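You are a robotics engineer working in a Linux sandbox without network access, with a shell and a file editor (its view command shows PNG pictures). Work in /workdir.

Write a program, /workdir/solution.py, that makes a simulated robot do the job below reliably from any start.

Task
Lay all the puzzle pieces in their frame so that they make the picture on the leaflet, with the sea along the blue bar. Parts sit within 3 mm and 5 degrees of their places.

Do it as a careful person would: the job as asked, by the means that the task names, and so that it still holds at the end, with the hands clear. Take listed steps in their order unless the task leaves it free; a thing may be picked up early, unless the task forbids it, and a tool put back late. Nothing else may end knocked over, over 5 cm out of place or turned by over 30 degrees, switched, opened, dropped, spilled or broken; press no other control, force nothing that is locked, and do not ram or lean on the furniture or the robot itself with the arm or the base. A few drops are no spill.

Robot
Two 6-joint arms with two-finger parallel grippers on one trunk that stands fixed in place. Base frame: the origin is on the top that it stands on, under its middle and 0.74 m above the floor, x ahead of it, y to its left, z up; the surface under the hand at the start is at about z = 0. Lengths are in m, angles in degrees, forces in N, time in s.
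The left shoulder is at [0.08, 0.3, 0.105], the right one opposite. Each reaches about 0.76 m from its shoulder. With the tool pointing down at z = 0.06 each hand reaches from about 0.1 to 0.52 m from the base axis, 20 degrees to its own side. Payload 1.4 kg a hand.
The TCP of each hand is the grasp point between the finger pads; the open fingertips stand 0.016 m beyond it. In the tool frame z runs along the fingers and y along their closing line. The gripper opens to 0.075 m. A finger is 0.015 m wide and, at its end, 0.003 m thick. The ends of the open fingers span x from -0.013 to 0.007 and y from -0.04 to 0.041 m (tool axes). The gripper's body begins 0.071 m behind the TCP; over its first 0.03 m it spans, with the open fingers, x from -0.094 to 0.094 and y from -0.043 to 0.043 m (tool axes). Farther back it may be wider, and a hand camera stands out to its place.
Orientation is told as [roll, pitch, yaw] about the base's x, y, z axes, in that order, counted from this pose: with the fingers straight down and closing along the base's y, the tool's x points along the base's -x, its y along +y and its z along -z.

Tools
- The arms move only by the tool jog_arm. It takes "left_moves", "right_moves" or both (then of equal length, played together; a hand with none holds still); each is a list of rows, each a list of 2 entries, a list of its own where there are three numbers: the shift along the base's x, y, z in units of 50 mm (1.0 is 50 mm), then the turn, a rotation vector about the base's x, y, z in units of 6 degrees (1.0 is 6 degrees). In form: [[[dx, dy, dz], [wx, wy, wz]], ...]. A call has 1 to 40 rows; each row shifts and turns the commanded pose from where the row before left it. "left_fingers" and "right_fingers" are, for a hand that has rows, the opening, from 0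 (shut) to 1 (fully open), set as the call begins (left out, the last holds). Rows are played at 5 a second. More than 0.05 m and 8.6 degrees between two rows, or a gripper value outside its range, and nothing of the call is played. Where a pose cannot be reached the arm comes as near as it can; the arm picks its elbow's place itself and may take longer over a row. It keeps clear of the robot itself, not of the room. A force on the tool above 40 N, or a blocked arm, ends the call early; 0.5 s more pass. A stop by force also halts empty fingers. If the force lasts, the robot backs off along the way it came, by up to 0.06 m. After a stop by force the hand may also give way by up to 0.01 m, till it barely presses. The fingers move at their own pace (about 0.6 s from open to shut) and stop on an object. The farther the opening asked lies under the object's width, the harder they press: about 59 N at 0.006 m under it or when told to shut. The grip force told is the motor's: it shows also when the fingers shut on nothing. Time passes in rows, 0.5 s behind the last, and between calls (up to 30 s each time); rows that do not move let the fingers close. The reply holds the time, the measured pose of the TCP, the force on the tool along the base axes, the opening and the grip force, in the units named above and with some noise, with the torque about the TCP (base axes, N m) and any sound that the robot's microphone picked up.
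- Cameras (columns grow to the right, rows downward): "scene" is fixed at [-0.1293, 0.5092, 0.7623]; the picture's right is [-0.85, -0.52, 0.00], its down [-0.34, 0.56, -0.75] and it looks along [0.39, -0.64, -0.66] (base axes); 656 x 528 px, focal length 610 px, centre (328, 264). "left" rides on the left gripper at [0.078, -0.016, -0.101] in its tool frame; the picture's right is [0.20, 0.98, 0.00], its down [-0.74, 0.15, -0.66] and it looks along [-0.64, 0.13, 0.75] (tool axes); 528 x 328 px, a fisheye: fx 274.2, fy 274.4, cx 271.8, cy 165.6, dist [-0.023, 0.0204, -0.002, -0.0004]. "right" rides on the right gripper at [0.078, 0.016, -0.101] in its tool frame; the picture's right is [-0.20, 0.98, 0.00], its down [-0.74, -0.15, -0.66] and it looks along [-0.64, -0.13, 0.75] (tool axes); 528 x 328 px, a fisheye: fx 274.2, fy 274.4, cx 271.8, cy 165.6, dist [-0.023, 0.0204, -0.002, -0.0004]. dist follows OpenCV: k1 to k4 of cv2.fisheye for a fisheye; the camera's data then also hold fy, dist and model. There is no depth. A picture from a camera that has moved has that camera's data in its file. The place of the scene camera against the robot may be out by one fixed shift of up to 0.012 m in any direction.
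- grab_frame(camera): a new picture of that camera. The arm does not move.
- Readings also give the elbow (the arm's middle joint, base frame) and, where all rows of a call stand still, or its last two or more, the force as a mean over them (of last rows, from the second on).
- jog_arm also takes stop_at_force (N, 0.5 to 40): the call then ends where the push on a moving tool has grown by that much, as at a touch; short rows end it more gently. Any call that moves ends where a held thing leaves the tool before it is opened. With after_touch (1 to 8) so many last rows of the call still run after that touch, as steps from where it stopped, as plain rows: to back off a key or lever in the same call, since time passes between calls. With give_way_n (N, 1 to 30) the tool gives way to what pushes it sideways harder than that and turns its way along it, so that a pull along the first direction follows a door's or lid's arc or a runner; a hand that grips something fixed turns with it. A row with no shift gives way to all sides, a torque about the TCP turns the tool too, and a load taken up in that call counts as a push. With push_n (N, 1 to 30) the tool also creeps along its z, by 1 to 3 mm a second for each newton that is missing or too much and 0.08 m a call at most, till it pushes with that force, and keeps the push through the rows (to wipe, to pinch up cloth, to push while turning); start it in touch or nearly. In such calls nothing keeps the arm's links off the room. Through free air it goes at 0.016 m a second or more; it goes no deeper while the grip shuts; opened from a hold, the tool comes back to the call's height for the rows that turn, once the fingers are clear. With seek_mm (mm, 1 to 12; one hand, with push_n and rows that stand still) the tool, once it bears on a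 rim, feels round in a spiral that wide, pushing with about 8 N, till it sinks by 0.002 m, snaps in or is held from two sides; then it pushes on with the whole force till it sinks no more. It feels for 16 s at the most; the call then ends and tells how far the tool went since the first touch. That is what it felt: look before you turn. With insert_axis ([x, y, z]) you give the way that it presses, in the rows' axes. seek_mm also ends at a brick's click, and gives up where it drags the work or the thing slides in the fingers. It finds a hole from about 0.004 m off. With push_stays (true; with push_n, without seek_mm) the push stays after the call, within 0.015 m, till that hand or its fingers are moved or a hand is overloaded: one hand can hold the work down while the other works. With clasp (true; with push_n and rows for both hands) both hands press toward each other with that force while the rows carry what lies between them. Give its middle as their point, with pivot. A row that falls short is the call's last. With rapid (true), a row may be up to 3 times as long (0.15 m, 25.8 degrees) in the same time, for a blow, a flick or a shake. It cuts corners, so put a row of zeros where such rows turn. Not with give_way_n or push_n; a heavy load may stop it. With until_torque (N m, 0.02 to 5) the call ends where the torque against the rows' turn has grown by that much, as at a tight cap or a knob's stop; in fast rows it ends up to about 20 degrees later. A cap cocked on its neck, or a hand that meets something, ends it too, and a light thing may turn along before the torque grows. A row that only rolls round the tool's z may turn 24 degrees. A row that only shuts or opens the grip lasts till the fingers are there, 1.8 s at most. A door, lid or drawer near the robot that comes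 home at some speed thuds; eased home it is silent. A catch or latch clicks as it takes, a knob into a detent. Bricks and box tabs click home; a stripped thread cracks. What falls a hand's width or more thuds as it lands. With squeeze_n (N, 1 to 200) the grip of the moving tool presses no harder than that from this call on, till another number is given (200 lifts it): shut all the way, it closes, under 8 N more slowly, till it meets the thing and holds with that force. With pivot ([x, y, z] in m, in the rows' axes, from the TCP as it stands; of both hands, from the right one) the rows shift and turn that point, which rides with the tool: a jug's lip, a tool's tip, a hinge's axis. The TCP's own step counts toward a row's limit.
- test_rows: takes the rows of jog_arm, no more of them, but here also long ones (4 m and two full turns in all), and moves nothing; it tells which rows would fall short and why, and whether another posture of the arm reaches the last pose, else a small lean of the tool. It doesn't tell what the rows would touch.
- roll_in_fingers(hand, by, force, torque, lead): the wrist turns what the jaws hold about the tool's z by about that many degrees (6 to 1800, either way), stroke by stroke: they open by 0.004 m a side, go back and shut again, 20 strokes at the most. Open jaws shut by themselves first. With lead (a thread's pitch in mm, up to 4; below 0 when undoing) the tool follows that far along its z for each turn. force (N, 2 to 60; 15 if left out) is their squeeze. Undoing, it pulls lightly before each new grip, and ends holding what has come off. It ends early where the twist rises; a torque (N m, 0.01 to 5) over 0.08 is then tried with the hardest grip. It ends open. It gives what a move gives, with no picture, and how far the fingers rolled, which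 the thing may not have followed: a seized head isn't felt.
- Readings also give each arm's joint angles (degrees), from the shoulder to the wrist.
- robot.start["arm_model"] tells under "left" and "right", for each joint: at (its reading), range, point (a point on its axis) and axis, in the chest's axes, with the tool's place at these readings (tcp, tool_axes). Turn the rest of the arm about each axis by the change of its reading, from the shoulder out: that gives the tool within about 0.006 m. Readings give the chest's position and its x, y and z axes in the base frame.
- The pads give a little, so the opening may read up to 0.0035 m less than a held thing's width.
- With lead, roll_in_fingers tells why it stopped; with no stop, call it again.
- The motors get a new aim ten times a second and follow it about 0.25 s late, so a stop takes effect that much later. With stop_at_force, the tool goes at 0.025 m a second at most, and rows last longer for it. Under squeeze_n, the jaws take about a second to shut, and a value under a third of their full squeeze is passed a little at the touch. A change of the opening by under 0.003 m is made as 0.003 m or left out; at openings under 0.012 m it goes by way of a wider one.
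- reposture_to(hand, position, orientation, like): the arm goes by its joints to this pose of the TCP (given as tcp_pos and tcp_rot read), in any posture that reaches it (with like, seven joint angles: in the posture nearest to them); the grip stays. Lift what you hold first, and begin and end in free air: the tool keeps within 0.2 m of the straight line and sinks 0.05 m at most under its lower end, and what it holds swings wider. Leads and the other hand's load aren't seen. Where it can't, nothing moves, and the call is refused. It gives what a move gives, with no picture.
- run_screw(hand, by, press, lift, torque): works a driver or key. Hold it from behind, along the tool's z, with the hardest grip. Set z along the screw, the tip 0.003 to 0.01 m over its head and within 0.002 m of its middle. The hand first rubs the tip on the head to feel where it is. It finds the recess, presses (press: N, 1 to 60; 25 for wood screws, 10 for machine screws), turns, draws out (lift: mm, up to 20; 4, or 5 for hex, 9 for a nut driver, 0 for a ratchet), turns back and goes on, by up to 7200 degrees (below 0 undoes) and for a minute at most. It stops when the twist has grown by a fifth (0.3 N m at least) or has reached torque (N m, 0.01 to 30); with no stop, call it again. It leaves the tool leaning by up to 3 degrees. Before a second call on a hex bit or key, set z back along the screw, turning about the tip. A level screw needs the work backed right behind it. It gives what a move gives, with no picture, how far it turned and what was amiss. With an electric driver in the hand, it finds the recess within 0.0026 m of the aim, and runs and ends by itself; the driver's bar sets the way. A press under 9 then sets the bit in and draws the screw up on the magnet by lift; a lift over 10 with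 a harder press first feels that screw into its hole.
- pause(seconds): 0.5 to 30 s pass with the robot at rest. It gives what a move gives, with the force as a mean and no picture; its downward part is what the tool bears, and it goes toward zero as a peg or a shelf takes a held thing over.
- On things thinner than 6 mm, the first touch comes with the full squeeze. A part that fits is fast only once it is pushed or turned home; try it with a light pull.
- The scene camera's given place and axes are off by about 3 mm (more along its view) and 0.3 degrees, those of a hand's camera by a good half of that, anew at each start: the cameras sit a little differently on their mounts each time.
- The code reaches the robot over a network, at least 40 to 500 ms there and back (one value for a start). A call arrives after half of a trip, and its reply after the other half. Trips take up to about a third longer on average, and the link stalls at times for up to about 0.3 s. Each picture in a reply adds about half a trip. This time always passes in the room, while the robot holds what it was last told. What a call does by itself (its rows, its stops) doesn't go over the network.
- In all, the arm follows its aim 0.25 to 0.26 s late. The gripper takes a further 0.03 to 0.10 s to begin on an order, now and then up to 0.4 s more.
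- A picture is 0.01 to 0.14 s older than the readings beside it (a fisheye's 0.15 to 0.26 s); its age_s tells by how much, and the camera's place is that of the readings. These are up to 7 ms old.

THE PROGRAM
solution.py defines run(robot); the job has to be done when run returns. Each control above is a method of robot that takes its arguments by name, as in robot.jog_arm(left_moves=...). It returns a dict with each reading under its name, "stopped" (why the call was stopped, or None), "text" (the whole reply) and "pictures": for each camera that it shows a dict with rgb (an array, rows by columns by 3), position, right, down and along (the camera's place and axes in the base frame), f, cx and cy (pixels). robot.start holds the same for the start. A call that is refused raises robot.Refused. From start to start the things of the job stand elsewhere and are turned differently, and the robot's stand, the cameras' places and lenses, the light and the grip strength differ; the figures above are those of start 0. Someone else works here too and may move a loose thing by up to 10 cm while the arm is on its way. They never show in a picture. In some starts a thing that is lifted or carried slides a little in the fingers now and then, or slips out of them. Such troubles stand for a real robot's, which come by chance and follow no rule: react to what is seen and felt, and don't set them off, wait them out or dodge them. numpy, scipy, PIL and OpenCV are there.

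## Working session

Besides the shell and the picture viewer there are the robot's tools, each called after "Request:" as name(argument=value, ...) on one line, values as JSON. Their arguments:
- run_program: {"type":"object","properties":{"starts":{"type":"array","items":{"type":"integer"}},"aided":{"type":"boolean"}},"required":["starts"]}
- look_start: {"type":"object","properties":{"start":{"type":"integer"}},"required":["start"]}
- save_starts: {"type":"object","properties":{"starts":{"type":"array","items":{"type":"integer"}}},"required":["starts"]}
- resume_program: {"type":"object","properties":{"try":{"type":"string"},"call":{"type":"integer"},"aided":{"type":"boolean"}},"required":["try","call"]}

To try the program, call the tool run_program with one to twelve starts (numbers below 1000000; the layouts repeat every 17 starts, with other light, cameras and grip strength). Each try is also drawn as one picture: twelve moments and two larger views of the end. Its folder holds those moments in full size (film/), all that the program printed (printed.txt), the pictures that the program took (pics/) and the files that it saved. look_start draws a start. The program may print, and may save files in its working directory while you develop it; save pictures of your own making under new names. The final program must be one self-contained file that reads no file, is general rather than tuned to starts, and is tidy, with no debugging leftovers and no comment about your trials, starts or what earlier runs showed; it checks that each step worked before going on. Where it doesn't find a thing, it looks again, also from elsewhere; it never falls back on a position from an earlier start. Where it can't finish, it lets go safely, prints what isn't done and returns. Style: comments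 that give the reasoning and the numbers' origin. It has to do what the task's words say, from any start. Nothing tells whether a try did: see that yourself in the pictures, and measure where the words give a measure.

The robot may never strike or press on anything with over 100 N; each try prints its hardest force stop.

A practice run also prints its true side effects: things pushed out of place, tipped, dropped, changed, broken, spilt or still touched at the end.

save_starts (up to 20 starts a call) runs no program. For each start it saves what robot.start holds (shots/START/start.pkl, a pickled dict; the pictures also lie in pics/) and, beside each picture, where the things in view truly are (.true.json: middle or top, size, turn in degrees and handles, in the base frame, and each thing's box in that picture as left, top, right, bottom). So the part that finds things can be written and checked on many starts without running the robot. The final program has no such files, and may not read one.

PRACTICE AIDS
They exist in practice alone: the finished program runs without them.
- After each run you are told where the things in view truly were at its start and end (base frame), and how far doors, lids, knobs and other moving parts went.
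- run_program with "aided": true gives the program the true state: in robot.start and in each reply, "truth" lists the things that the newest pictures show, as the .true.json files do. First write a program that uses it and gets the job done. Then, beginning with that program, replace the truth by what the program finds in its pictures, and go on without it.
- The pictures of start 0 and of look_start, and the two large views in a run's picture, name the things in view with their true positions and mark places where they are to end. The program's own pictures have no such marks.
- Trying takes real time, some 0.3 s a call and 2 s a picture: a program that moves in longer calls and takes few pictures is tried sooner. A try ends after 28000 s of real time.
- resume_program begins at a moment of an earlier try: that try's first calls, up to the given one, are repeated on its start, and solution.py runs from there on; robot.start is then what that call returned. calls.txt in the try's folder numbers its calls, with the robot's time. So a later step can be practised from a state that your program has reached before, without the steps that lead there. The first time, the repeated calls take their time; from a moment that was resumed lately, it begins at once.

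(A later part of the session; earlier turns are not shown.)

```bash
cd /workdir && cat src/a_model.py src/b_vision.py
```

```text
"""Lay the 13 pieces of the seaside puzzle in their frame, sea along the blue bar.

The cut and the print of the puzzle are kept as a drawing. Pieces and frame are
found by matching that drawing to the pictures, and measured by fitting its
edges. The arms' readings are too coarse for the 1.2 mm gap between pieces, so
each piece is taken by its knob and lined up with its neighbours in one and the
same picture before it is lowered. A piece that no arm can both fetch and lay is
first set down where that can be done.

Lengths are in mm and angles in degrees; poses are 4 x 4 matrices.
"""
from collections import Counter, namedtuple
from contextlib import suppress
from copy import copy

import cv2
import numpy as np
from scipy.optimize import minimize
from scipy.spatial.transform import Rotation

inv = np.linalg.inv
norm = np.linalg.norm


# ------------------------------------------------------------------ geometry

def pose(shift=(0, 0, 0), turn=(0, 0, 0)):
    """A pose from a shift and a rotation vector or matrix."""
    m = np.eye(4)
    m[:3, :3] = turn if np.ndim(turn) == 2 else cv2.Rodrigues(np.radians(turn))[0]
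    m[:3, 3] = shift
    return m


def flat(x, y, z, yaw):
    return pose((x, y, z), (0, 0, yaw))


def euler(axes, angles):
    return Rotation.from_euler(axes, angles, degrees=True).as_matrix()


def moved(m, points):
    return points @ m[:3, :3].T + m[:3, 3]


def yaw_of(m):
    return np.degrees(np.arctan2(m[1, 0] - m[0, 1], m[0, 0] + m[1, 1]))


def tilt_of(m):
    return np.degrees(np.arccos(np.clip(m[2, 2], -1, 1)))


def levelled(m):
    return flat(*m[:3, 3], yaw_of(m))


def at_height(m, z):
    return pose((m[0, 3], m[1, 3], z), m[:3, :3])


def difference(a, b):
    """Shift and rotation vector that lead from pose b to pose a."""
    turn = Rotation.from_matrix(a[:3, :3] @ b[:3, :3].T).as_rotvec(degrees=True)
    return np.r_[a[:3, 3] - b[:3, 3], turn]


def apart(a, b):
    return norm(a[:2, 3] - b[:2, 3])


def unit(v, soft=1e-9):
    return v / (norm(v, axis=-1, keepdims=True) + soft)


def with_z(points, z=0):
    return np.c_[points, np.full(len(points), z)]


# ---------------------------------------------------------------- the puzzle
# Sizes and colours are measured in close pictures of the puzzle and its leaflet.
# The print is 224 x 168 with its origin at the lower left. Pieces 0 to 11 run
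# row by row from there, 12 is the round sun. A piece's pose is that of its top
# face under the knob; the frame's is that of the middle of the finished picture.

PITCH, THICKNESS, GAP = 56, 6, 1.2
KNOB_RADIUS, KNOB_HEIGHT = 6.5, 18
SUN, SUN_MIDDLE, SUN_RADIUS = 12, (168, 112), 16
PIECES = range(13)
FRAME, FRAME_TOP = 13, 14
FRAME_INNER, FRAME_OUTER = (-112.7, -84.7, 112.7, 84.7), (-126.9, -101.8, 126.9, 98.9)
BLUE_BAR = (-112.7, -101.8, 112.7, -84.7)
WOOD, BAR_BLUE, SIDE_BROWN = (175, 128, 78), (60, 115, 200), (60, 50, 40)

# Half a tab as (along the side, outward), and for each joint (piece with the
# tab, piece with the notch) the tab's offset from the side's middle and its scale.
TAB = np.array([(6.3, 0), (3.6, 1.8), (6.05, 6), (5.25, 9.7), (2.1, 11.55)])
JOINTS = {(1, 0): (5, 1.14), (2, 1): (-5, 1), (3, 2): (-5, 1), (4, 5): (-5, 1),
          (5, 6): (-2.5, 1), (6, 7): (-5, 1), (9, 8): (2.5, 1.14), (10, 9): (-2.5, 1.14),
          (11, 10): (2.5, 1), (0, 4): (5, 1.14), (5, 1): (-5, 1), (2, 6): (-5, 1),
          (7, 3): (5, 1), (4, 8): (-5, 1), (9, 5): (-2.5, 1), (6, 10): (-5, 1.14),
          (11, 7): (5, 1)}


def oval(x, y, a, b):
    t = np.linspace(0, 2 * np.pi, int(12 + 2 * a), endpoint=False)
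    return np.c_[x + a * np.cos(t), y + b * np.sin(t)]


def box(left, low, right, high):
    return np.array([(left, low), (right, low), (right, high), (left, high)])


def stroke(width, *points):
    points = np.array(points)
    sides = unit(np.diff(points, axis=0))[:, ::-1] * (width / 2, -width / 2)
    return [(a + s, b + s, b - s, a - s) for a, b, s in zip(points, points[1:], sides)]


def wave(level, height, period, crest):
    x = np.arange(-4, 230, 2)
    y = level + height * np.cos(2 * np.pi * (x - crest) / period)
    return np.r_[np.c_[x, y], [(228, -4), (-4, -4)]]


def drawing():
    """The print over the sky, as (colour, polygon) from back to front."""
    ray = np.array([(15, -4.1), (42, 0), (15, 4.1)])
    layers = [
        ((250, 145, 30), [ray @ euler("z", a)[:2, :2] + SUN_MIDDLE for a in range(0, 360, 30)]),
        ((245, 205, 40), [oval(*SUN_MIDDLE, SUN_RADIUS, SUN_RADIUS)]),
        # Cloud, kite and birds.
        ((240, 238, 235), [oval(15.8, 142.8, 10.4, 8.2), oval(29.1, 149.15, 12.6, 10.4),
                           oval(45, 142.8, 10.1, 8.25), oval(30.2, 138.1, 10.35, 8.5)]),
        ((80, 50, 130), stroke(1.6, (87.6, 127.8), (80.7, 117.5), (87.45, 109.2), (73.9, 97.3))),
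        ((135, 60, 160), [[(82.95, 161.1), (98.6, 151.1), (87.6, 127.4), (69.4, 147.9)]]),
        ((35, 45, 60), [part for x, y in ((132.15, 157.7), (206.15, 154.5))
                        for part in stroke(1.7, (x - 9, y), (x - 4.45, y + 3.65), (x, y),
                                           (x + 4.45, y + 3.65), (x + 9, y))]),
        # Sea, island and boat.
        ((55, 160, 200), [wave(70.47, 2.4, 32.05, 119.9)]),
        ((35, 125, 195), [wave(47.03, 3.05, 37.42, 139.9)]),
        ((30, 90, 170), [wave(20.2, 3, 44.8, 114.2)]),
        ((238, 210, 135), [oval(14.63, 0.18, 59.5, 50.3)]),
        ((220, 50, 45), [[(71.44, 57), (129.6, 56.5), (118.7, 40.15), (83, 40.15)]]),
        ((240, 238, 235), [[(75.8, 60.1), (102, 60), (102.1, 104.5)]]),
        ((235, 200, 35), [[(105.2, 60), (125.5, 60.2), (105.3, 95.4)]]),
        # Two fish and their eyes.
        ((250, 160, 45), [oval(147.85, 15.1, 11.3, 6.85), [(138.9, 15), (128.6, 23), (128.6, 7.2)]]),
        ((250, 115, 165), [oval(197.1, 37.05, 11.3, 6.85), [(206.2, 37), (216.4, 45), (216.4, 29)]]),
        ((35, 45, 60), [oval(153.75, 16.7, 1.4, 1.4), oval(191.3, 38.6, 1.25, 1.25)])]
    # The plant: five pairs of leaves, dark and light by turns, and the stem.
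    for i, (y, w, low, tip, high) in enumerate((
            (43.74, 25.96, 1.7, 15.2, 11.5), (54.76, 22.76, 3.5, 16, 11.8),
            (67.26, 19.76, 2.1, 15.3, 11.1), (78.5, 16.67, 3, 16, 11.5),
            (90.5, 13.46, 2.5, 15.6, 11.8))):
        leaf = np.array([(0, 0), (0.7 * w, low), (w, tip), (0.33 * w, high)])
        layers.append(((105, 175, 70) if i % 2 else (50, 135, 60),
                       [leaf * (side, 1) + (24.6, y) for side in (1, -1)]))
    layers.append(((35, 115, 50), stroke(2.5, (24.5, 28), (24.5, 100.8))))
    return [(colour, np.array(shape)) for colour, shapes in layers for shape in shapes]


def painted(per_mm):
    y = np.arange(168 * per_mm)[:, None, None] / per_mm
    sky = np.array((205, 228, 240)) - (y - 70) / 98 * np.array((95, 38, 10))
    image = np.repeat(sky.clip(0, 255).astype(np.uint8), 224 * per_mm, axis=1)
    for colour, shape in DRAWING:
        cv2.fillPoly(image, [np.int32(np.round(shape * per_mm * 16))], colour, shift=4)
    return image


DRAWING = drawing()
PRINT = painted(8)


def print_colour(points):
    x, y = np.clip(points * 8 + 0.5, 0, np.array(PRINT.shape[1::-1]) - 1).astype(int).T
    return PRINT[y, x].astype(float)


def middle(k):
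    return np.array(SUN_MIDDLE if k == SUN else ((k % 4 + 0.5) * PITCH, (k // 4 + 0.5) * PITCH))


def home(k):
    """Where piece k belongs, in the frame's axes."""
    return flat(*(middle(k) - (112, 84)), 0, 0)


def outline(k):
    """The rim of piece k, anticlockwise about its knob: half a gap inside the cut."""
    if k == SUN:
        return oval(0, 0, SUN_RADIUS - GAP / 2, SUN_RADIUS - GAP / 2)
    cut = []
    for out, step in zip(np.array(((0, -1), (1, 0), (0, 1), (-1, 0))), (-4, 1, 4, -1)):
        along = np.array((-out[1], out[0]))
        corner = PITCH / 2 * (out - along)
        if np.allclose(corner + middle(k), SUN_MIDDLE):
            cut += [corner + SUN_RADIUS * (along * np.sin(a) - out * np.cos(a))
                    for a in np.linspace(0, np.pi / 2, 9)]
        else:
            cut.append(corner)
        for joint, way in (((k, k + step), 1), ((k + step, k), -1)):
            if joint in JOINTS:
                offset, scale = JOINTS[joint]
                cut += [out * (PITCH / 2 + way * u) + along * v + abs(along) * offset
                        for v, u in np.r_[TAB * (-1, 1), TAB[::-1]] * scale]
    after = unit(np.roll(cut, -1, 0) - cut)[:, ::-1] * (1, -1)
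    before = np.roll(after, 1, 0)
    return cut - GAP / 2 * (before + after) / (1 + (before * after).sum(1, keepdims=True))


def neighbours(k):
    return [j for j in PIECES if 0 < norm(middle(j) - middle(k)) <= PITCH]


def depth_in(polygon, points):
    """How far each point lies inside the polygon (below 0: outside)."""
    polygon = np.float32(polygon)
    return np.array([cv2.pointPolygonTest(polygon, (x, y), True) for x, y in points[:, :2].tolist()])


def sampled(line, spacing=1.3, closed=True):
    """Points along a line, kept off its corners, and the line's direction at each."""
    points, ways = [], []
    for a, b in zip(line, np.roll(line, -1, 0) if closed else line[1:]):
        n = max(2, int(norm(b - a) / spacing))
        points += [a + (b - a) * i / n for i in range(1, n)]
        ways += [unit(b - a)] * (n - 1)
    return np.array(points), np.array(ways)


# Edge points with their direction, the colour on their left less that on their
# right, and whether a side wall drops away on their right.
Edges = namedtuple("Edges", "points ways steps walls")


def edges(points, ways, steps, wall=False, z=0):
    return Edges(with_z(points, z), with_z(ways), np.zeros((len(points), 3)) + steps,
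                 np.full(len(points), wall))


def joined(parts):
    return Edges(*map(np.concatenate, zip(*parts)))


def piece_edges(k):
    points, ways = sampled(OUTLINES[k])
    inside = print_colour(points + ways[:, ::-1] * (-1, 1) + middle(k))
    rim = edges(points, ways, inside - SIDE_BROWN, wall=True)
    points, ways = map(np.concatenate, zip(*(sampled(shape) for _, shape in DRAWING)))
    left = ways[:, ::-1] * (-0.5, 0.5)
    steps = print_colour(points + left) - print_colour(points - left)
    keep = (norm(steps, axis=1) > 25) & (depth_in(OUTLINES[k], points - middle(k)) > 2)
    return joined([rim, edges(points[keep] - middle(k), ways[keep], steps[keep])])


def frame_edges():
    parts = []
    for line in (box(*FRAME_OUTER), box(*FRAME_INNER)[::-1]):
        points, ways = sampled(line, 2)
        blue = depth_in(box(*BLUE_BAR), points) > -0.1
        parts.append(edges(points, ways, np.where(blue[:, None], BAR_BLUE, WOOD) - 40, wall=True))
    for end in np.roll(box(*BLUE_BAR), 1, 0).reshape(2, 2, 2):
        parts.append(edges(*sampled(end, closed=False), np.subtract(BAR_BLUE, WOOD)))
    return joined(parts)


OUTLINES = [outline(k) for k in PIECES]
EDGES = [piece_edges(k) for k in PIECES] + [frame_edges()]
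# The knob with a margin, for masking what it hides.
KNOB = np.concatenate([with_z(oval(0, 0, KNOB_RADIUS + 2, KNOB_RADIUS + 2)[::3], z)
                       for z in (0, KNOB_HEIGHT)])


# -------------------------------------------------------------------- seeing

# RGB to brightness, blue-to-orange and green-to-pink, as a rotation.
OPPONENT = np.float32(unit(np.array([(1, 1, 1), (1, 0, -1), (1, -2, 1)]))).T

# A fitted group of things: its pose and that pose's covariance, and for each
# member its pose in the group, the share of its edges in sight and the share of
# those that were found; score is that last share for the whole group.
Fit = namedtuple("Fit", "pose covariance places seen found score")


class View:
    """A picture, its camera's pose, and a mask of what the hand hides in it."""

    def __init__(self, picture, camera):
        self.lens, self.camera = picture, camera
        self.image = cv2.GaussianBlur(np.float32(picture["rgb"]), (0, 0), 0.5) @ OPPONENT
        self.hidden = np.ones(self.image.shape[:2], np.uint8)
        self.hidden[3:-3, 3:-3] = 0

    def pixels(self, points):
        lens = self.lens
        local = (points - self.camera[:3, 3]) @ self.camera[:3, :3]
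        if lens.get("model") == "fisheye":
            r = np.hypot(local[..., 0], local[..., 1]) + 1e-9
            angle = np.minimum(np.arctan2(r, local[..., 2]), 1.6)
            scale = angle * np.polyval([*lens["dist"][::-1], 1], angle ** 2) / r
        else:
            scale = 1 / np.maximum(local[..., 2], 1)
        focal = (lens["f"], lens.get("fy", lens["f"]))
        return local[..., :2] * scale[..., None] * focal + (lens["cx"], lens["cy"])

    def cover(self, mask, points, margin=1):
        """Mark the convex hull of the points in the mask."""
        hull = cv2.convexHull(np.int32(np.round(self.pixels(points))))
        cv2.fillConvexPoly(mask, hull, 1)
        cv2.polylines(mask, [hull], True, 1, 2 * margin)

    def plan(self, grid, z):
        """The picture laid on the plane at height z, and where that shows nothing."""
        at = self.pixels(np.dstack([grid, np.full(grid.shape[:2], z)]))
        return read(self.image, at), read(self.hidden, at, cv2.INTER_NEAREST) > 0

    def find_edges(self, model, reach):
        """Search across each edge, up to reach pixels either way, for its colour step.

        Gives the pixels found, the edges' normals there and a quality from 0 to 1.
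        """
        at = self.pixels(model.points)
        along = unit(self.pixels(model.points + 0.1 * model.ways) - at)
        right = along[:, ::-1] * (-1, 1)
        offsets = np.arange(-reach - 1, reach + 1.1, 0.5)
        line = at[:, None] + right[:, None] * offsets[:, None]
        profile = sum(read(self.image, line + i * along[:, None], cv2.INTER_CUBIC)
                      for i in (-1, 0, 1)) / 3
        steps, offsets = profile[:, :-4] - profile[:, 4:], offsets[2:-2]
        size = norm(steps, axis=2)
        # Behind a wall that faces away lies ground of any brightness: go by hue there.
        away = np.cross(model.ways, self.camera[:3, 3] - model.points)[:, 2] > 0
        weights = np.where((model.walls & away)[:, None], (0.3, 1, 1), 1)
        alike = (unit(steps * weights[:, None])
                 * unit(model.steps @ OPPONENT * weights)[:, None]).sum(2)
        quality = (alike * size / (size + 15) * np.exp(-0.5 * (offsets / reach) ** 2))[:, 1:-1]
        quality *= (size[:, 1:-1] >= size[:, :-2]) & (size[:, 1:-1] > size[:, 2:])
        rows, best = np.arange(len(at)), quality.argmax(1)
        a, b, c = (size[rows, best + i] for i in range(3))
        offset = offsets[best + 1] + 0.25 * np.clip((a - c) / (a - 2 * b + c - 1e-6), -1, 1)
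        return at + right * offset[:, None], right, quality[rows, best]

    def fit(self, guess, places, spread, reaches, loose=False, models=EDGES):
        """Fit a group of things, given as {thing: pose in the group}, to the picture.

        spread is how far the guess may be out (3 shifts, 3 turns); reaches are the
        search widths, coarse to fine. With loose, each piece may sit off its place by
        its play. A last unknown takes up the blur that makes bright rims look larger.
        """
        things = list(places)
        play = [(1, 1, 1.2) if loose and k != FRAME else (1e-3,) * 3 for k in things]
        prior = np.diag(np.r_[spread, np.ravel(play), 0.1] ** -2.0)
        x = np.zeros(len(prior))
        owner = np.concatenate([np.full(len(models[k].points), i) for i, k in enumerate(things)])
        member = np.eye(len(things))[owner]

        def arrange():
            group = guess @ pose(x[:3], x[3:6])
            own = {k: places[k] @ flat(dx, dy, 0, turn)
                   for k, (dx, dy, turn) in zip(things, x[6:-1].reshape(-1, 3))}
            return group, own, joined(
                models[k]._replace(points=moved(group @ m, models[k].points),
                                   ways=models[k].ways @ (group @ m)[:3, :3].T)
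                for k, m in own.items())

        group, own, model = arrange()
        for reach in reaches:
            hidden = self.hidden.copy()
            for k in things:
                if k in PIECES:
                    self.cover(hidden, moved(group @ own[k], KNOB))
            target, normal, quality = self.find_edges(model, reach)
            seen = read(hidden, self.pixels(model.points), cv2.INTER_NEAREST) == 0
            quality *= seen & (quality > 0.25) & (read(hidden, target, cv2.INTER_NEAREST) == 0)
            noise = max(reach / 4, 0.4)

            def misses(points):
                return ((self.pixels(points) - target) * normal).sum(1) + x[-1] * model.walls

            for _ in range(3):
                miss = misses(model.points)
                slope = np.stack([misses(model.points + 0.1 * axis) - miss
                                  for axis in group[:3, :3].T], 1) / 0.1
                local = moved(inv(group), model.points)
                lever = local - np.array([own[k][:3, 3] for k in things])[owner]
                single = np.c_[slope[:, :2], np.radians(np.cross(lever, slope)[:, 2])]
                jacobian = np.c_[slope, np.radians(np.cross(local, slope)),
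                                 (member[:, :, None] * single[:, None]).reshape(len(miss), -1),
                                 model.walls]
                # Neighbouring points share pixels, so each counts as a third.
                weighted = jacobian.T * quality / (1 + (miss / noise) ** 2) ** 2 / noise ** 2 / 3
                covariance = inv(weighted @ jacobian + prior)
                x -= covariance @ (weighted @ miss + prior @ x)
                group, own, model = arrange()
        found = (quality > 0) & (abs(misses(model.points)) < 0.8)
        axes = np.kron(np.eye(2), group[:3, :3])
        return Fit(group, axes @ covariance[:6, :6] @ axes.T, own,
                   dict(zip(things, seen @ member / member.sum(0))),
                   dict(zip(things, found @ member / np.maximum(seen @ member, 1))),
                   found.sum() / max(seen.sum(), 1))


def read(image, at, how=cv2.INTER_LINEAR):
    grid = np.float32(at).reshape(len(at), -1, 2)
    values = cv2.remap(image, grid, None, how, borderMode=cv2.BORDER_REPLICATE)
    return values.reshape(at.shape[:-1] + image.shape[2:])


def camera_of(picture):
    axes = np.array([picture["right"], picture["down"], picture["along"]]).T
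    return pose(np.multiply(picture["position"], 1000), Rotation.from_matrix(axes).as_matrix())


def table_grid(cell, centre=(0, 0), radius=np.inf):
    """Grid points around centre, on the part of the table that the arms reach."""
    low = np.maximum(np.subtract(centre, radius), (-120, -860))
    high = np.minimum(np.add(centre, radius), (640, 860))
    return np.dstack(np.meshgrid(*(np.arange(a, b, cell) for a, b in zip(low, high))))


def hue(colours):
    """The colour's direction, fading out for greys: glare and shade hardly change it."""
    return unit(colours[..., 1:], 8 + 0.06 * colours[..., :1])


class Finder:
    """Rough search of a whole picture for pieces and frame, at any turn."""

    CELL = 2.5      # with 8 degree steps, a rim 35 mm out is at most one cell off
    TURNS = np.arange(0, 360, 8)
    RADIUS = 17     # cells that hold the largest piece

    def __init__(self):
        cells = np.dstack(np.mgrid[-self.RADIUS:self.RADIUS + 1, -self.RADIUS:self.RADIUS + 1])
        self.disc = norm(cells, axis=2) <= self.RADIUS + 0.5
        self.cells = cells[self.disc]
        self.kinds = [(k, turn) for k in range(SUN) for turn in self.TURNS] + [(SUN, 0)]
        templates = np.float32([self.template(*kind) for kind in self.kinds])
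        self.weights = norm(templates[..., :6], axis=2) + norm(templates[..., 6:], axis=2)
        self.weights /= self.weights.sum(1, keepdims=True)
        self.templates = templates.reshape(len(templates), -1)

    def template(self, k, turn):
        """Per cell: the colour gradient of the piece's edges (6 values) and its hue (2)."""
        axes, model = euler("z", turn)[:2, :2], EDGES[k]
        x, y = np.int32(np.round(model.points[:, :2] @ axes.T / self.CELL)).T + self.RADIUS
        left = (model.ways[:, :2] @ axes.T)[:, ::-1] * (-1, 1)
        steps = unit(model.steps @ OPPONENT * (0.5, 1, 1))
        gradient = np.zeros(self.disc.shape + (6,))
        np.add.at(gradient, (y, x), (left[:, :, None] * steps[:, None]).reshape(-1, 6) / len(x))
        rim = (OUTLINES[k] @ axes.T / self.CELL + self.RADIUS) * 16
        inside = cv2.fillPoly(np.zeros(self.disc.shape), [np.int32(rim)], 1, shift=4)[self.disc]
        inside *= norm(self.cells, axis=1) * self.CELL > KNOB_RADIUS + 2
        colours = print_colour(self.cells[:, ::-1] * self.CELL @ axes + middle(k)) @ OPPONENT
        return np.c_[gradient[self.disc], 0.4 * hue(colours) * inside[:, None] / inside.sum()]

    def pieces(self, view, centre=(0, 0), radius=np.inf, z=10):
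        """Likely places of pieces, best first, each with its guesses (score, piece, pose)."""
        grid = table_grid(self.CELL / 2, centre, radius)
        image, hidden = view.plan(grid, z)
        image = cv2.GaussianBlur(image, (0, 0), 1.2)
        dimmed = image * np.float32((0.5, 1, 1))
        gradient = unit(np.dstack([np.gradient(dimmed, axis=1), np.gradient(dimmed, axis=0)]), 3)
        features = (np.dstack([gradient, hue(image)]) * ~hidden[..., None])[::2, ::2]
        grid, shown = grid[::2, ::2], np.float32(~hidden[::2, ::2])
        # Only places with the colour of wood at the height of a knob's top are tried.
        top, covered = view.plan(grid, z + KNOB_HEIGHT - 3)
        busy = cv2.blur(norm(features[..., :6], axis=2), (15, 15)) > 0.2
        spots = np.argwhere((hue(top)[..., 0] > 0.3) & busy & ~covered)
        border = [(self.RADIUS, self.RADIUS)] * 2
        features, shown = np.pad(features, border + [(0, 0)]), np.pad(shown, border)
        scores = np.zeros((len(spots), len(self.kinds)), np.float32)
        for i in range(0, len(spots), 500):
            rows, columns = (spots[i:i + 500, None] + self.cells + self.RADIUS).transpose(2, 0, 1)
            scores[i:i + 500] = (features[rows, columns].reshape(len(rows), -1) @ self.templates.T
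                                 / np.maximum(shown[rows, columns] @ self.weights.T, 0.7))
        best, places = scores.max(1), []
        while len(places) < 30 and best.max(initial=0) > 0.4:
            distance = norm(spots - spots[best.argmax()], axis=1) * self.CELL
            near, guesses = np.flatnonzero(distance < 10), {}
            for kind in np.argsort(-scores[near].max(0))[:30]:
                (k, turn), spot = self.kinds[kind], near[scores[near, kind].argmax()]
                guesses.setdefault(k, (scores[spot, kind], k, flat(*grid[tuple(spots[spot])], z, turn)))
            places.append(list(guesses.values())[:3])
            best[distance < 25] = 0
        return places

    def aslant(self, view, k, centre):
        """The likeliest poses near centre of piece k, if it lies on top of other things.

        With one side up on a knob it slants by up to 35 degrees.
        """
        slants = [(0, 0, 0), *(euler("z", way) @ (24, 0, 0) for way in range(0, 360, 45))]
        guesses, turned = [], copy(view)
        for x, y in table_grid(45, centre, 45.1).reshape(-1, 2):
            for slant in slants:
                plane = pose((x, y, 24), slant)
                turned.camera = inv(plane) @ view.camera
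                guesses += [(score, plane @ place) for found in self.pieces(turned, (0, 0), 65, 0)
                            for score, j, place in found if j == k]
        return [place for _, place in sorted(guesses, key=lambda guess: -guess[0])[:8]]

    @staticmethod
    def frame(view, centre=(0, 0), radius=np.inf):
        """The likeliest pose of the frame: wood, with a blue bar, on grey. Gives its score too."""
        cell, half = 4, 44
        grid = table_grid(cell, centre, radius)
        image, hidden = view.plan(grid, FRAME_TOP)
        hues = np.pad(hue(image)[..., 0] * ~hidden, half)
        best = (-np.inf, None)
        for turn in range(0, 360, 3):
            template = np.zeros((2 * half + 1,) * 2, np.float32)
            for sides, value in ((np.add(FRAME_OUTER, (-12, -12, 12, 12)), -1), (FRAME_OUTER, 2),
                                 (FRAME_INNER, 0.5), (BLUE_BAR, -4)):
                corners = box(*sides) @ euler("z", turn)[:2, :2].T / cell + half
                cv2.fillPoly(template, [np.int32(corners * 16)], value, shift=4)
            scores = cv2.matchTemplate(hues, template, cv2.TM_CCORR) / abs(template).sum()
            _, score, _, (x, y) = cv2.minMaxLoc(scores)
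            if score > best[0]:
                best = (score, flat(*grid[y, x], FRAME_TOP, turn))
        return best
```

```bash
cd /workdir && cat src/c_arm.py; grep -n -B14 -A3 "NOT RIGHT" runs/011_start9/printed.txt | head -70 | cut -c1-240
```

```text
# ------------------------------------------------------------------ the arms
# Link lengths and joint ranges are those of the robot's arm model. The six joints
# are counted here as swing, shoulder, elbow, wrist pitch, wrist roll and twist,
# all zero with the upper arm upright, the forearm level and the fingers down.

DOWN = np.diag((-1.0, 1, -1))
UPPER_ARM, FOREARM, WRIST_DROP, WRIST_TO_TCP = 264, (245, 0, 60), 74, (44, 0, 166.3)
# The ranges, less 4 degrees for the dither; the elbow stops short of the upper arm.
JOINT_LOW = np.array((-140, -84, -84, -174, -84, -114))
JOINT_HIGH = np.array((140, 114, 66, -6, 84, 114))
# How far a command has to lead each joint before its friction lets go (measured).
STICTION = np.array((0.55, 1.2, 1.2, 1.4, 1.15, 1.2))
SHOULDER = np.array((0, 1, 0, 0, 0, 0))
# The axes of the trunk and of the arms' feet, and how near to them the robot lets
# the camera, the TCP, the gripper's back and the wrist come (found with test_rows).
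POSTS = np.array([(0, 0), (60, 300), (60, -300)])
HAND_POINTS = np.array([(78, 0, -101), (0, 0, 0), (-60, 0, -80), (-44, 0, -166)])
HAND_ROOM = np.array([(70, 84, 84), (70, 95, 95), (90, 120, 120), (104, 120, 120)])
# A finger's outline as the hand's camera sees it, in tool axes from the pad.
FINGER = np.array([(-47.5, 2.2, -31), (-3.4, -1.2, 11.8), (8.7, -1, 12.8), (7.6, 2.5, 15.7),
                   (9.6, 6.4, -13.8), (1.1, 29.8, -49.1), (2.6, 27.1, -62.3)])
# At this height of the TCP a held piece passes 16 mm over the tallest knobs.
TRAVEL_Z = 75


def raised(tool):
    return at_height(tool, max(tool[2, 3], TRAVEL_Z))


class Trouble(Exception):
    """A step did not work out; the job looks again and plans anew."""


class Arm:
    """One arm. Joint angles are in terms of its readings; offsets make them true."""

    def __init__(self, robot, name, offsets):
        self.robot, self.name, self.offsets = robot, name, offsets
        self.side = 1 if name == "left" else -1
        self.foot = np.array((60, 300 * self.side, 105))
        self.take_readings(robot.start)
        self.aim = self.joints              # where the joints were last meant to go
        self.command = self.joints          # what they were told, to get there
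        self.bias = np.zeros(6)             # command less outcome after a dither
        self.mount = inv(self.forward(self.joints)) @ camera_of(robot.start["pictures"][name])
        self.held = self.grip = None        # the piece in the hand and its pose in tool axes
        self.parked = False

    def take_readings(self, reply):
        tool = pose(np.multiply(reply[self.name + "_tcp_pos"], 1000),
                    euler("xyz", reply[self.name + "_tcp_rot"]) @ DOWN)
        # The pose is given more finely than the joint angles, so these are taken from it.
        self.joints = self.solve(tool) + self.offsets
        self.posture = reply[self.name + "_joint angles"]
        self.width = 1000 * reply[self.name + "_gripper_width"]

    def forward(self, q):
        swing, shoulder, forearm, pitch = np.radians((q[0], *np.cumsum(q[1:4])))
        links = np.array([(0, UPPER_ARM), FOREARM[::2], (0, -WRIST_DROP)]) @ (1, 1j)
        wrist = 20 + links @ np.exp(-1j * np.array((shoulder, forearm, pitch)))
        axes = euler("z", q[0]) @ euler("YXZ", (np.degrees(pitch), q[4], q[5])) @ DOWN
        place = (wrist.real * np.cos(swing), wrist.real * np.sin(swing), wrist.imag)
        return pose(self.foot + place + axes @ WRIST_TO_TCP, axes)

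    def tool(self, joints=None):
        return self.forward((self.joints if joints is None else joints) + self.offsets)

    def reach(self, place):
        return apart(place, pose(self.foot))

    def stiction(self, q):
        """The shoulder's friction grows with its load: it doubles from 230 to 560 mm of reach."""
        return STICTION * (1 + SHOULDER * (self.reach(self.forward(q)) - 230) / 330)

    def slopes(self, joints, in_tool):
        """How a pose that rides with the tool moves per degree of each joint (one column each)."""
        return np.transpose([difference(self.tool(joints + 0.01 * step) @ in_tool,
                                        self.tool(joints) @ in_tool) for step in np.eye(6)]) / 0.01

    def solve(self, tool):
        """The joint readings that put the tool there (NaN where the arm is too short)."""
        x, y, z = tool[:3, 3] - tool[:3, :3] @ WRIST_TO_TCP - self.foot
        swing = np.degrees(np.arctan2(y, x))
        wrist = flat(0, 0, 0, -swing)[:3, :3] @ tool[:3, :3] @ DOWN
        pitch, roll, twist = np.degrees(np.arctan2(
            (wrist[0, 2], -wrist[1, 2], wrist[1, 0]), (wrist[2, 2], norm(wrist[1, :2]), wrist[1, 1])))
        out = np.hypot(x, y) - 20 + WRIST_DROP * np.sin(np.radians(pitch))
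        up = z + WRIST_DROP * np.cos(np.radians(pitch))
        span, forearm = np.hypot(out, up), norm(FOREARM)
        if not 50 < span < UPPER_ARM + forearm - 2:
            return np.full(6, np.nan)
        shoulder = np.arctan2(out, up) - np.arccos(
            (UPPER_ARM ** 2 + span ** 2 - forearm ** 2) / (2 * UPPER_ARM * span))
        slope = np.arctan2(out - UPPER_ARM * np.sin(shoulder), up - UPPER_ARM * np.cos(shoulder))
        shoulder, slope = np.degrees((shoulder, slope - np.arctan2(*FOREARM[::2])))
        return np.array((swing, shoulder, slope - shoulder, pitch - slope, roll, twist)) - self.offsets

    def slack(self, tool):
        """The least room, in degrees or mm, that a pose leaves to any limit (below 0: none)."""
        q, lifted = self.solve(tool), self.solve(raised(tool))
        if np.isnan(q[0] + lifted[0]):
            return -np.inf
        room = norm(moved(tool, HAND_POINTS)[:, None, :2] - POSTS, axis=2) - HAND_ROOM
        # An arm that reaches past the trunk has to pass it with its forearm too.
        ahead, aside, _ = -self.foot @ flat(0, 0, 0, q[0])[:3, :3]
        room = np.append(room, np.hypot(aside, ahead - np.clip(ahead, 0, self.reach(tool) - 60)) - 118)
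        # The elbow is straight at -76; beyond -52 it answers too little to be steered.
        return min(*(q - JOINT_LOW), *(JOINT_HIGH - q), q[2] + 52, lifted[2] + 60, room.min())

    def rows(self, commands):
        poses = [self.forward(q) for q in (self.command, *commands)]
        return [(difference(b, a).reshape(2, 3) / [[50], [6]]).tolist()
                for a, b in zip(poses, poses[1:])]

    def anchor(self):
        """State the commanded pose outright. Rows are relative, and their sum creeps."""
        tool = self.forward(self.command)
        angles = Rotation.from_matrix(tool[:3, :3] @ DOWN).as_euler("xyz", degrees=True)
        with suppress(self.robot.Refused):      # then the next one will do
            self.take_readings(self.robot.reposture_to(
                hand=self.name, position=(tool[:3, 3] / 1000).tolist(),
                orientation=angles.tolist(), like=self.posture))
            return #D
        debug("ANCHOR REFUSED") #D

    def play(self, commands, opening=None):
        """Send joint commands as rows within the rows' limits. Tells whether all were played."""
        steps = [self.command]
        for q in commands:
            shift, turn = norm(difference(self.forward(q), self.forward(steps[-1])).reshape(2, 3), axis=1)
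            steps += list(np.linspace(steps[-1], q, 2 + int(max(shift / 47, turn / 8.2)))[1:])
        fingers = {} if opening is None else {self.name + "_fingers": opening / 75}
        self.parked = False
        for i in range(1, len(steps), 40):
            chunk = steps[i:i + 40]
            reply = self.robot.jog_arm(**{self.name + "_moves": self.rows(chunk)}, **fingers)
            self.take_readings(reply)
            self.command = chunk[-1]
            if reply["stopped"] or "out of reach" in reply["text"]:
                debug("STOP", reply["stopped"], [l for l in reply["text"].split("\n") if "reach" in l or "sound" in l], self.tool()[:3, 3], reply[self.name + "_ft_force"]) #D
                self.command = self.aim = self.joints
                self.anchor()
                # Ending a little short does no harm: the next picture tells where the hand is.
                if reply["stopped"] or norm((self.tool() - self.tool(steps[-1]))[:3, 3]) > 20:
                    raise Trouble(f"the {self.name} arm {reply['stopped'] or 'fell short'}")
                return False
        return True

    def line(self, start, end):
        """Joint angles that take the TCP straight from one posture to the other.

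        The wrist's angles are blended rather than the tool's, so the twist never
        tries the short way round through its stop. Near the arm's foot the line bends
        round it.
        """
        a, b = self.tool(start)[:3, 3], self.tool(end)[:3, 3]
        change = end - start
        count = 2 + int(max(norm(b - a) / 35, abs(change[0] + change[5]) / 7, abs(change).max() / 9))
        path = []
        for t in np.arange(1, count) / count:
            q, place = start + t * change, a + t * (b - a)
            radius = min(250, (1 - t) * self.reach(pose(a)) + t * self.reach(pose(b)))
            place[:2] += (place - self.foot)[:2] * max(radius / self.reach(pose(place)) - 1, 0)
            for _ in range(5):
                point = self.solve(pose(place, self.tool(q)[:3, :3]))
                if np.isnan(point[0]):
                    point = start + t * change
                    break
                q[0] = point[0]
            path.append(point)
        return path + [end]

    def route(self, last, tools):
        """Commands through the given poses, each joint led by its stiction while it moves."""
        commands, lead = [], np.zeros(6)
        for tool in tools:
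            end = self.solve(tool)
            if np.isnan(end[0]):
                raise Trouble(f"the {self.name} arm does not reach")
            if abs(end - last).max() < 0.01:
                continue
            for q in self.line(last, end) + [end]:
                lead, last = np.clip(lead + 2 * (q - last), -1, 1), q
                command = q + lead * self.stiction(q) + self.bias
                commands.append(np.clip(command, JOINT_LOW - 3, JOINT_HIGH + 3))
        return commands

    def dither(self, centre, which=1):
        """A dying shake that leaves the joints in the middle of their friction bands.

        Shoulder and elbow swing against each other, so the hand keeps its height.
        """
        sizes = self.stiction(centre) + np.outer(np.linspace(0.4, -0.4, 8), STICTION)
        swings = sizes * which * np.outer((-1) ** np.arange(8), (1, 1, -1, 1, 1, 1))
        return [*(centre + np.repeat(swings, 2, axis=0)), centre]

    def go(self, *tools, opening=None, exact=False):
        commands = self.route(self.aim, tools) or [self.command]
        aim = self.solve(tools[-1])
        if self.play(commands + (self.dither(aim + self.bias) if exact else []), opening):
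            self.aim = aim
            self.bias += 0.25 * exact * np.clip(aim - self.joints, -1, 1)
        debug("  go", self.name[0], tools[-1][:3, 3], "err", difference(self.tool(), tools[-1]), "dq", self.joints - aim, "X" * exact) #D

    def way(self, start, end):
        """Poses that lead up from start, around the robot's own posts and over to end."""
        steps = [raised(start)]
        if apart(start, end) > 60 or abs(self.solve(start) - self.solve(end))[5] > 25:
            # From x = 250 on the hand can twist freely in front of the posts.
            steps += [self.upright(250, *tool[1:3, 3], self.solve(tool)[5])
                      for tool in (steps[0], end) if tool[0, 3] < 235]
        return [step for step in steps if self.slack(step) > -np.inf] + [end]

    def travel(self, tool, opening=None):
        self.anchor()
        self.go(*self.way(self.tool(self.aim), tool), opening=opening)

    def can_visit(self, *tools):
        """Ask the robot whether it can travel to each pose in turn and dither there."""
        if min(map(self.slack, tools)) < 0:
            return False
        commands, last, share = [], self.aim, 40 // len(tools) - 4
        for tool in tools:
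            route = self.route(last, self.way(self.tool(last), raised(tool)))
            commands += route[::-1 - len(route) // share][::-1]
            commands += self.route(self.solve(raised(tool)), [tool])[-1:]
            last = self.solve(tool)
            commands += self.dither(last)[1:3] + [last]
        try:
            reply = self.robot.test_rows(**{self.name + "_moves": self.rows(commands)})
        except self.robot.Refused:
            debug("  test refused", traceback.format_exc()[-150:]) #D
            return False
        if "fall short" in reply["text"]: debug("  test", [self.solve(t) for t in tools], len(commands), reply["text"][:170]) #D
        return "fall short" not in reply["text"]

    def upright(self, x, y, z, twist):
        """The pose at that place with the fingers down and the wrist so twisted."""
        dx, dy = (x, y) - self.foot[:2]
        aside = np.clip(WRIST_TO_TCP[0] * np.sin(np.radians(twist)) / np.hypot(dx, dy), -1, 1)
        yaw = np.degrees(np.arctan2(dy, dx) + np.arcsin(aside)) + twist
        return flat(x, y, z, yaw) @ pose(turn=DOWN)

    def trim(self, change):
        """Turn some joints by a little. Friction keeps the others just where they are."""
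        which = change != 0
        aim = self.joints + change
        if self.play(self.dither(aim + self.bias, which)):
            self.aim = aim
            self.bias += 0.25 * which * np.clip(aim - self.joints, -1, 1)
        debug("  trim", change, "dq", self.joints - aim) #D

    def dip(self, angle):
        """Lower (or raise) the hand by the shoulder alone, on an arc that is known exactly."""
        aim, way = self.joints + angle * SHOULDER, np.sign(angle)
        # If it already stands against more than the usual lead, that is what it takes.
        lead = max(self.stiction(aim)[1], way * (self.command - self.bias - self.joints)[1])
        self.play(list(np.linspace(self.joints, aim, 6) + self.bias + way * lead * SHOULDER))
        debug("  dip", round(angle, 2), "dq", self.joints - aim, "lead", round(lead, 2)) #D
        self.aim = self.joints

    def set_opening(self, opening):
        self.play([self.command] * 5, opening)

    def park(self):
        """Fold away to the arm's own side, high over the table."""
        if not self.parked:
            self.travel(self.upright(200, 520 * self.side, 120, 0))
            self.parked = True

    def fingers(self):
        one = FINGER + (0, self.width / 2, 0)
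        return one, one * (1, -1, 1)

    def view(self):
        picture = self.robot.grab_frame(camera=self.name)["pictures"][self.name]
        view = View(picture, self.tool() @ self.mount)
        view.hidden[255:] = 1       # the gripper's body
        for finger in self.fingers():
            for corners in (finger[:5], finger[[0, 4, 5, 6]]):
                view.cover(view.hidden, moved(self.tool(), corners), 5)
        return view

    def calibrate_mount(self, picture):
        """The camera sits up to 3 mm off on its mount; the dark fingers show by how much."""
        one, other = self.fingers()
        points, ways = map(np.concatenate, zip(sampled(one[::-1], 2, False), sampled(other, 2, False)))
        model = Edges(points, ways, np.full(points.shape, -60), np.zeros(len(points), bool))
        view = View(picture, self.mount)
        fit = view.fit(np.eye(4), {"hand": np.eye(4)}, (1.6,) * 3 + (0.17,) * 3, (12, 8, 4, 2),
                       models={"hand": model})
        debug("mount", self.name, difference(fit.pose, np.eye(4)), fit.found) #D
        if fit.found["hand"] > 0.3:
            self.mount = inv(fit.pose) @ self.mount


class Table:
    """Where the things lie, and the errors of the joint readings, in one Kalman filter.

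    Things lie flat and mostly stay put, so whatever else the pictures seem to say
    comes from the readings. The state holds six offsets for each arm, six angles of
    play that are new in each picture, and x, y, z and yaw of each thing.
    """

    PLAY = np.array((0.25, 0.15, 0.15, 0.3, 0.3, 0.3))

    def __init__(self):
        self.state = np.zeros(18 + 4 * (FRAME + 1))
        self.covariance = np.eye(len(self.state)) * 2.0 ** 2
        self.offsets = {"left": self.state[:6], "right": self.state[6:12]}
        self.leans = {}     # for each thing whose place is known: its tilt, in its own axes

    def __contains__(self, thing):
        return thing in self.leans

    def __getitem__(self, thing):
        return flat(*self.state[self.slot(thing)]) @ self.leans[thing]

    @staticmethod
    def slot(thing):
        return slice(18 + 4 * thing, 22 + 4 * thing)

    def restart(self, slot, values, spread):
        self.state[slot] = values
        self.covariance[slot] = self.covariance[:, slot] = 0
        self.covariance[slot, slot] = np.diag(np.square(spread))

    def put(self, thing, place):
        self.restart(self.slot(thing), (*place[:3, 3], yaw_of(place)), (100, 100, 30, 30))
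        if thing == FRAME:
            height = self.slot(thing).start + 2
            self.restart(slice(height, height + 1), FRAME_TOP, [0.2])
        self.leans[thing] = np.eye(4)

    def forget(self, thing):
        self.leans.pop(thing, None)

    def update(self, arm, view, fits):
        """Take in the things fitted in one picture of that arm's camera."""
        play = slice(12, 18)
        self.restart(play, 0, self.PLAY)
        for thing, fit in sorted(fits.items(), key=lambda item: np.trace(item[1].covariance[:5, :5])):
            in_tool = arm.mount @ inv(view.camera) @ fit.pose
            joints = arm.joints + self.state[play]
            place = arm.tool(joints) @ in_tool
            slopes = np.zeros((6, len(self.state)))
            slopes[:, play] = arm.slopes(joints, in_tool)
            slopes[:, slice(0, 6) if arm.name == "left" else slice(6, 12)] = slopes[:, play]
            slopes[[0, 1, 2, 5], self.slot(thing)] = -np.eye(4)
            noise = 4 * fit.covariance + np.diag(
                np.square((0.7, 0.7, 0.7, 0.25, 0.25, 1e3 if thing == SUN else 0.3)))

            def surprise(rows):
                miss = difference(place, levelled(self[thing]))[rows]
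                spread = (slopes @ self.covariance @ slopes.T + noise)[np.ix_(rows, rows)]
                return np.sqrt(miss @ inv(spread) @ miss)

            if thing not in self or surprise([0, 1, 2, 5]) > 5:
                if thing in self: debug("  MOVED", thing, difference(place, self[thing])) #D
                self.put(thing, place)
            self.leans[thing] = np.eye(4)
            if surprise([3, 4]) > 4:
                debug("  TILTED", thing, difference(place, self[thing])) #D
                self.leans[thing] = inv(levelled(place)) @ place
                noise[[3, 4], [3, 4]] = 1e6
            gain = self.covariance @ slopes.T @ inv(slopes @ self.covariance @ slopes.T + noise)
            self.state -= gain @ difference(place, self[thing])
            self.covariance -= gain @ slopes @ self.covariance
            self.covariance = (self.covariance + self.covariance.T) / 2


450-[353 757]   go l [230.23 319.95 120.  ] err [-0.16  0.85  1.82  0.09 -0.53 -0.06] dq [ 0.12 -0.55 -0.07  0.1   0.17 -0.19] 
451-[354 757]   frame [260.12 204.35  13.54] [-90.18   0.63   0.67   0.95   0.91] [0.11 0.1  0.18]
452-[354 757]   laid? 3 [-0.51 -0.03  0.06] [0. 0. 0. 0. 0.]
453-[354 757]   laid? 7 [-0.58 -0.17  0.25] [0. 0. 0. 0. 0.]
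454-[357 763]   go l [255.24 186.75 120.  ] err [ 0.39 -2.71  0.91 -0.54  0.01  0.31] dq [-0.15  0.19 -0.43 -0.11 -0.41  0.46] 
455-[358 763]   frame [262.7  201.13  14.42] [-89.92   0.45   0.53   0.96   0.96] [0.12 0.19 0.17]
456-[358 763]   laid? 3 [-0.08 -0.19  0.01] [ 0.32  0.93  0.95 -4.04 -3.09]
457-[358 763]   laid? 7 [-0.43 -0.41  0.22] [ 0.84  0.95  0.98 -2.02 -1.77]
458-[361 767]   go l [352.32 179.3  120.  ] err [ 0.2  -3.13 -0.84 -0.27  0.05  0.29] dq [-0.37  0.34 -0.22 -0.21 -0.26  0.66] 
459-[362 767]   frame [263.74 203.03  13.15] [-89.64   0.13   0.62   0.94   0.91] [0.09 0.13 0.15]
460-[362 767]   laid? 3 [ 0.01 -0.63  0.52] [ 0.48  0.74  0.78 -1.66 -0.55]
461-[365 772]   go l [334.48 314.44 120.  ] err [-1.43  0.66  1.32  0.11 -0.26 -0.17] dq [ 0.05 -0.58  0.28  0.06  0.13 -0.22] 
462-[366 772]   frame [262.85 205.3   13.4 ] [-89.82   0.53   0.67   0.93   0.9 ] [0.08 0.14 0.31]
463-[366 772]   laid? 3 [-0.07 -0.56  0.42] [ 0.  0.  0. -0. -0.]
464:[366 772] NOT RIGHT {3}
465-[369 777]   go l [203.21 116.72  75.06] err [-2.45 -1.36  0.54 -0.9   0.3  -0.13] dq [-0.19 -0.67  0.34 -0.32 -0.69  0.07] 
466-[370 777]   look 3:0.99 off [ 0.01  0.01  0.14  1.44  0.05 -3.63]
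467-[371 777] PICK 3 left [204.71 116.66  14.84] q [-60.27   1.25  33.93 -36.78  -0.05 -46.09] lean 0
--
516-[398 830]   go l [230.06 320.22 120.  ] err [-0.78  1.65  1.54  0.47 -0.17  0.22] dq [ 0.03 -0.27 -0.11  0.28  0.49  0.19] 
517-[399 830]   frame [259.95 204.04  13.86] [-90.12   0.57   0.67   0.94   0.91] [0.11 0.11 0.18]
518-[399 830]   laid? 3 [-0.43 -0.22  0.08] [ 0.  0.  0. -0. -0.]
519-[399 830]   laid? 7 [-0.21 -0.07  0.51] [0. 0. 0. 0. 0.]
520-[402 835]   go l [255.25 187.03 120.  ] err [ 0.25 -1.66  1.15 -0.07 -0.19  0.11] dq [-0.33  0.12 -0.35  0.04  0.07  0.44] 
521-[403 835]   frame [262.55 201.41  14.48] [-89.95   0.35   0.53   0.96   0.95] [0.12 0.19 0.17]
522-[403 835]   laid? 3 [-0.13 -0.3   0.21] [ 0.31  0.93  0.94 -4.17 -3.31]
523-[403 835]   laid? 7 [-0.19 -0.16  0.67] [ 0.85  0.94  0.95 -2.13 -1.98]
524-[406 839]   go l [352.32 179.72 120.  ] err [ 4.8  -0.96  2.33 -0.4  -0.97  0.06] dq [ 0.22  0.06 -0.5  -0.6   0.13 -0.16] 
525-[407 839]   frame [263.04 202.87  13.04] [-89.54   0.16   0.63   0.94   0.92] [0.1  0.13 0.16]
526-[407 839]   laid? 3 [ 0.03 -0.69  0.61] [ 0.49  0.78  0.8  -2.76 -2.08]
527-[410 844]   go l [334.3  314.83 120.  ] err [-0.35  2.66  1.82  0.47 -0.62 -0.2 ] dq [ 0.27 -0.7   0.36 -0.24  0.52 -0.47] 
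528-[411 844]   frame [262.79 205.04  13.34] [-89.79   0.42   0.65   0.93   0.9 ] [0.08 0.15 0.33]
529-[411 844]   laid? 3 [-0.08 -0.64  0.47] [0. 0. 0. 0. 0.]
530:[411 844] NOT RIGHT {3}
531-[414 850]   go l [203.21 116.95  75.09] err [ 2.02 -3.86  1.67 -0.79 -0.17 -0.29] dq [ 0.1   0.11 -0.59 -0.29 -0.23 -0.39] 
532-[415 850]   look 3:0.96 off [ 0.05 -0.02  0.19  1.46  0.05 -3.62]
533-[416 850] PICK 3 left [204.42 116.8   14.38] q [-62.2   -1.65  36.93 -36.9   -0.05 -64.1 ] lean 0
--
582-[443 901]   go l [229.95 320.46 120.  ] err [ 0.1   3.54  1.56  0.83 -0.31  0.22] dq [ 0.35 -0.23 -0.07  0.1   0.87 -0.14] 
583-[444 901]   frame [259.62 203.86  13.83] [-90.09   0.58   0.66   0.94   0.91] [0.11 0.11 0.19]
584-[444 901]   laid? 3 [-0.16  0.17  0.18] [0. 0. 0. 0. 0.]
585-[444 901]   laid? 7 [-0.05  0.29  0.45] [0. 0. 0. 0. 0.]
586-[447 907]   go l [255.34 187.27 120.  ] err [ 2.36 -0.63 -0.31 -0.09 -0.52  0.21] dq [ 0.07  0.1   0.04 -0.59  0.28  0.14] 
587-[448 907]   frame [262.09 201.1   14.19] [-89.83   0.35   0.54   0.97   0.95] [0.12 0.18 0.16]
588-[448 907]   laid? 3 [0.03 0.33 0.51] [ 0.26  0.89  0.89 -0.95  0.48]
589-[448 907]   laid? 7 [-0.11  0.12  0.64] [ 0.81  0.89  0.91 -2.04 -1.82]
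590-[451 911]   go l [352.41 180.1  120.  ] err [ 4.34 -0.39  0.75  0.12 -0.91  0.26] dq [ 0.02  0.24 -0.29 -0.67  0.56  0.23] 
591-[452 911]   frame [262.99 203.32  13.11] [-89.48   0.13   0.64   0.94   0.91] [0.1  0.13 0.16]
592-[452 911]   laid? 3 [ 0.28 -0.25  0.82] [ 0.49  0.91  0.77 -2.64 -0.94]
593-[455 916]   go l [334.19 315.21 120.  ] err [-0.65  2.18  0.71  0.92 -0.37 -0.21] dq [-0.13 -0.47  0.45 -0.26  0.95 -0.08] 
594-[456 916]   frame [262.67 205.44  13.11] [-89.79   0.48   0.65   0.94   0.91] [0.08 0.15 0.33]
595-[456 916]   laid? 3 [ 0.18 -0.21  0.62] [0. 0. 0. 0. 0.]
596:[456 916] NOT RIGHT {3}
597-[459 922]   go l [203.83 116.88  75.11] err [-0.82  0.22  0.58 -0.36 -0.26 -0.16] dq [-0.19 -0.59  0.39 -0.24  0.06  0.03] 
598-[460 922]   look 3:0.97 off [ 0.1  -0.04  0.21  1.47  0.05 -3.6 ]
599-[461 922] PICK 3 left [204.9  116.59  15.34] q [-61.35  -0.06  35.13 -36.71  -0.05 -54.92] lean 0
--
660-[494 989]   go l [229.87 320.74 120.  ] err [-1.6   1.56  0.34  0.5  -0.02  0.34] dq [-0.06 -0.31  0.19  0.17  0.5   0.39] 
661-[495 989]   frame [259.66 204.41  13.66] [-89.98   0.59   0.67   0.89   0.89] [0.12 0.11 0.19]
662-[495 989]   laid? 3 [-0.07  0.44  0.24] [ 0.  0.  0. -0. -0.]
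663-[495 989]   laid? 7 [-0.12  0.94  0.5 ] [0. 0. 0. 0. 0.]
664-[498 995]   go l [255.53 187.61 120.  ] err [-0.73 -2.54  0.49 -0.1  -0.11  0.32] dq [-0.61  0.17 -0.25 -0.07 -0.01  0.93] 
665-[499 995]   frame [262.55 201.91  14.25] [-89.78   0.28   0.53   0.94   0.96] [0.12 0.19 0.17]
666-[499 995]   laid? 3 [0.14 0.51 0.35] [ 0.31  0.92  0.94 -3.04 -2.91]
667-[499 995]   laid? 7 [-0.21  0.97  0.5 ] [ 0.86  0.95  0.97 -1.86 -1.67]
668-[502 999]   go l [352.61 180.65 120.  ] err [ 4.65 -0.77  0.63 -0.2  -0.52  0.27] dq [ 0.25  0.5  -0.64 -0.41  0.08  0.02] 
669-[503 999]   frame [262.94 203.3   12.82] [-89.26   0.18   0.64   0.93   0.93] [0.1  0.13 0.16]
670-[503 999]   laid? 3 [0.32 0.2  0.69] [ 0.49  0.93  0.89 -2.77 -1.49]
671-[506 1004]   go l [334.12 315.72 120.  ] err [-0.76  1.84  1.68  0.48 -0.35 -0.21] dq [ 0.08 -0.53  0.21  0.    0.51 -0.29] 
672-[507 1004]   frame [262.81 205.5   13.31] [-89.6    0.5    0.66   0.93   0.91] [0.08 0.15 0.32]
```

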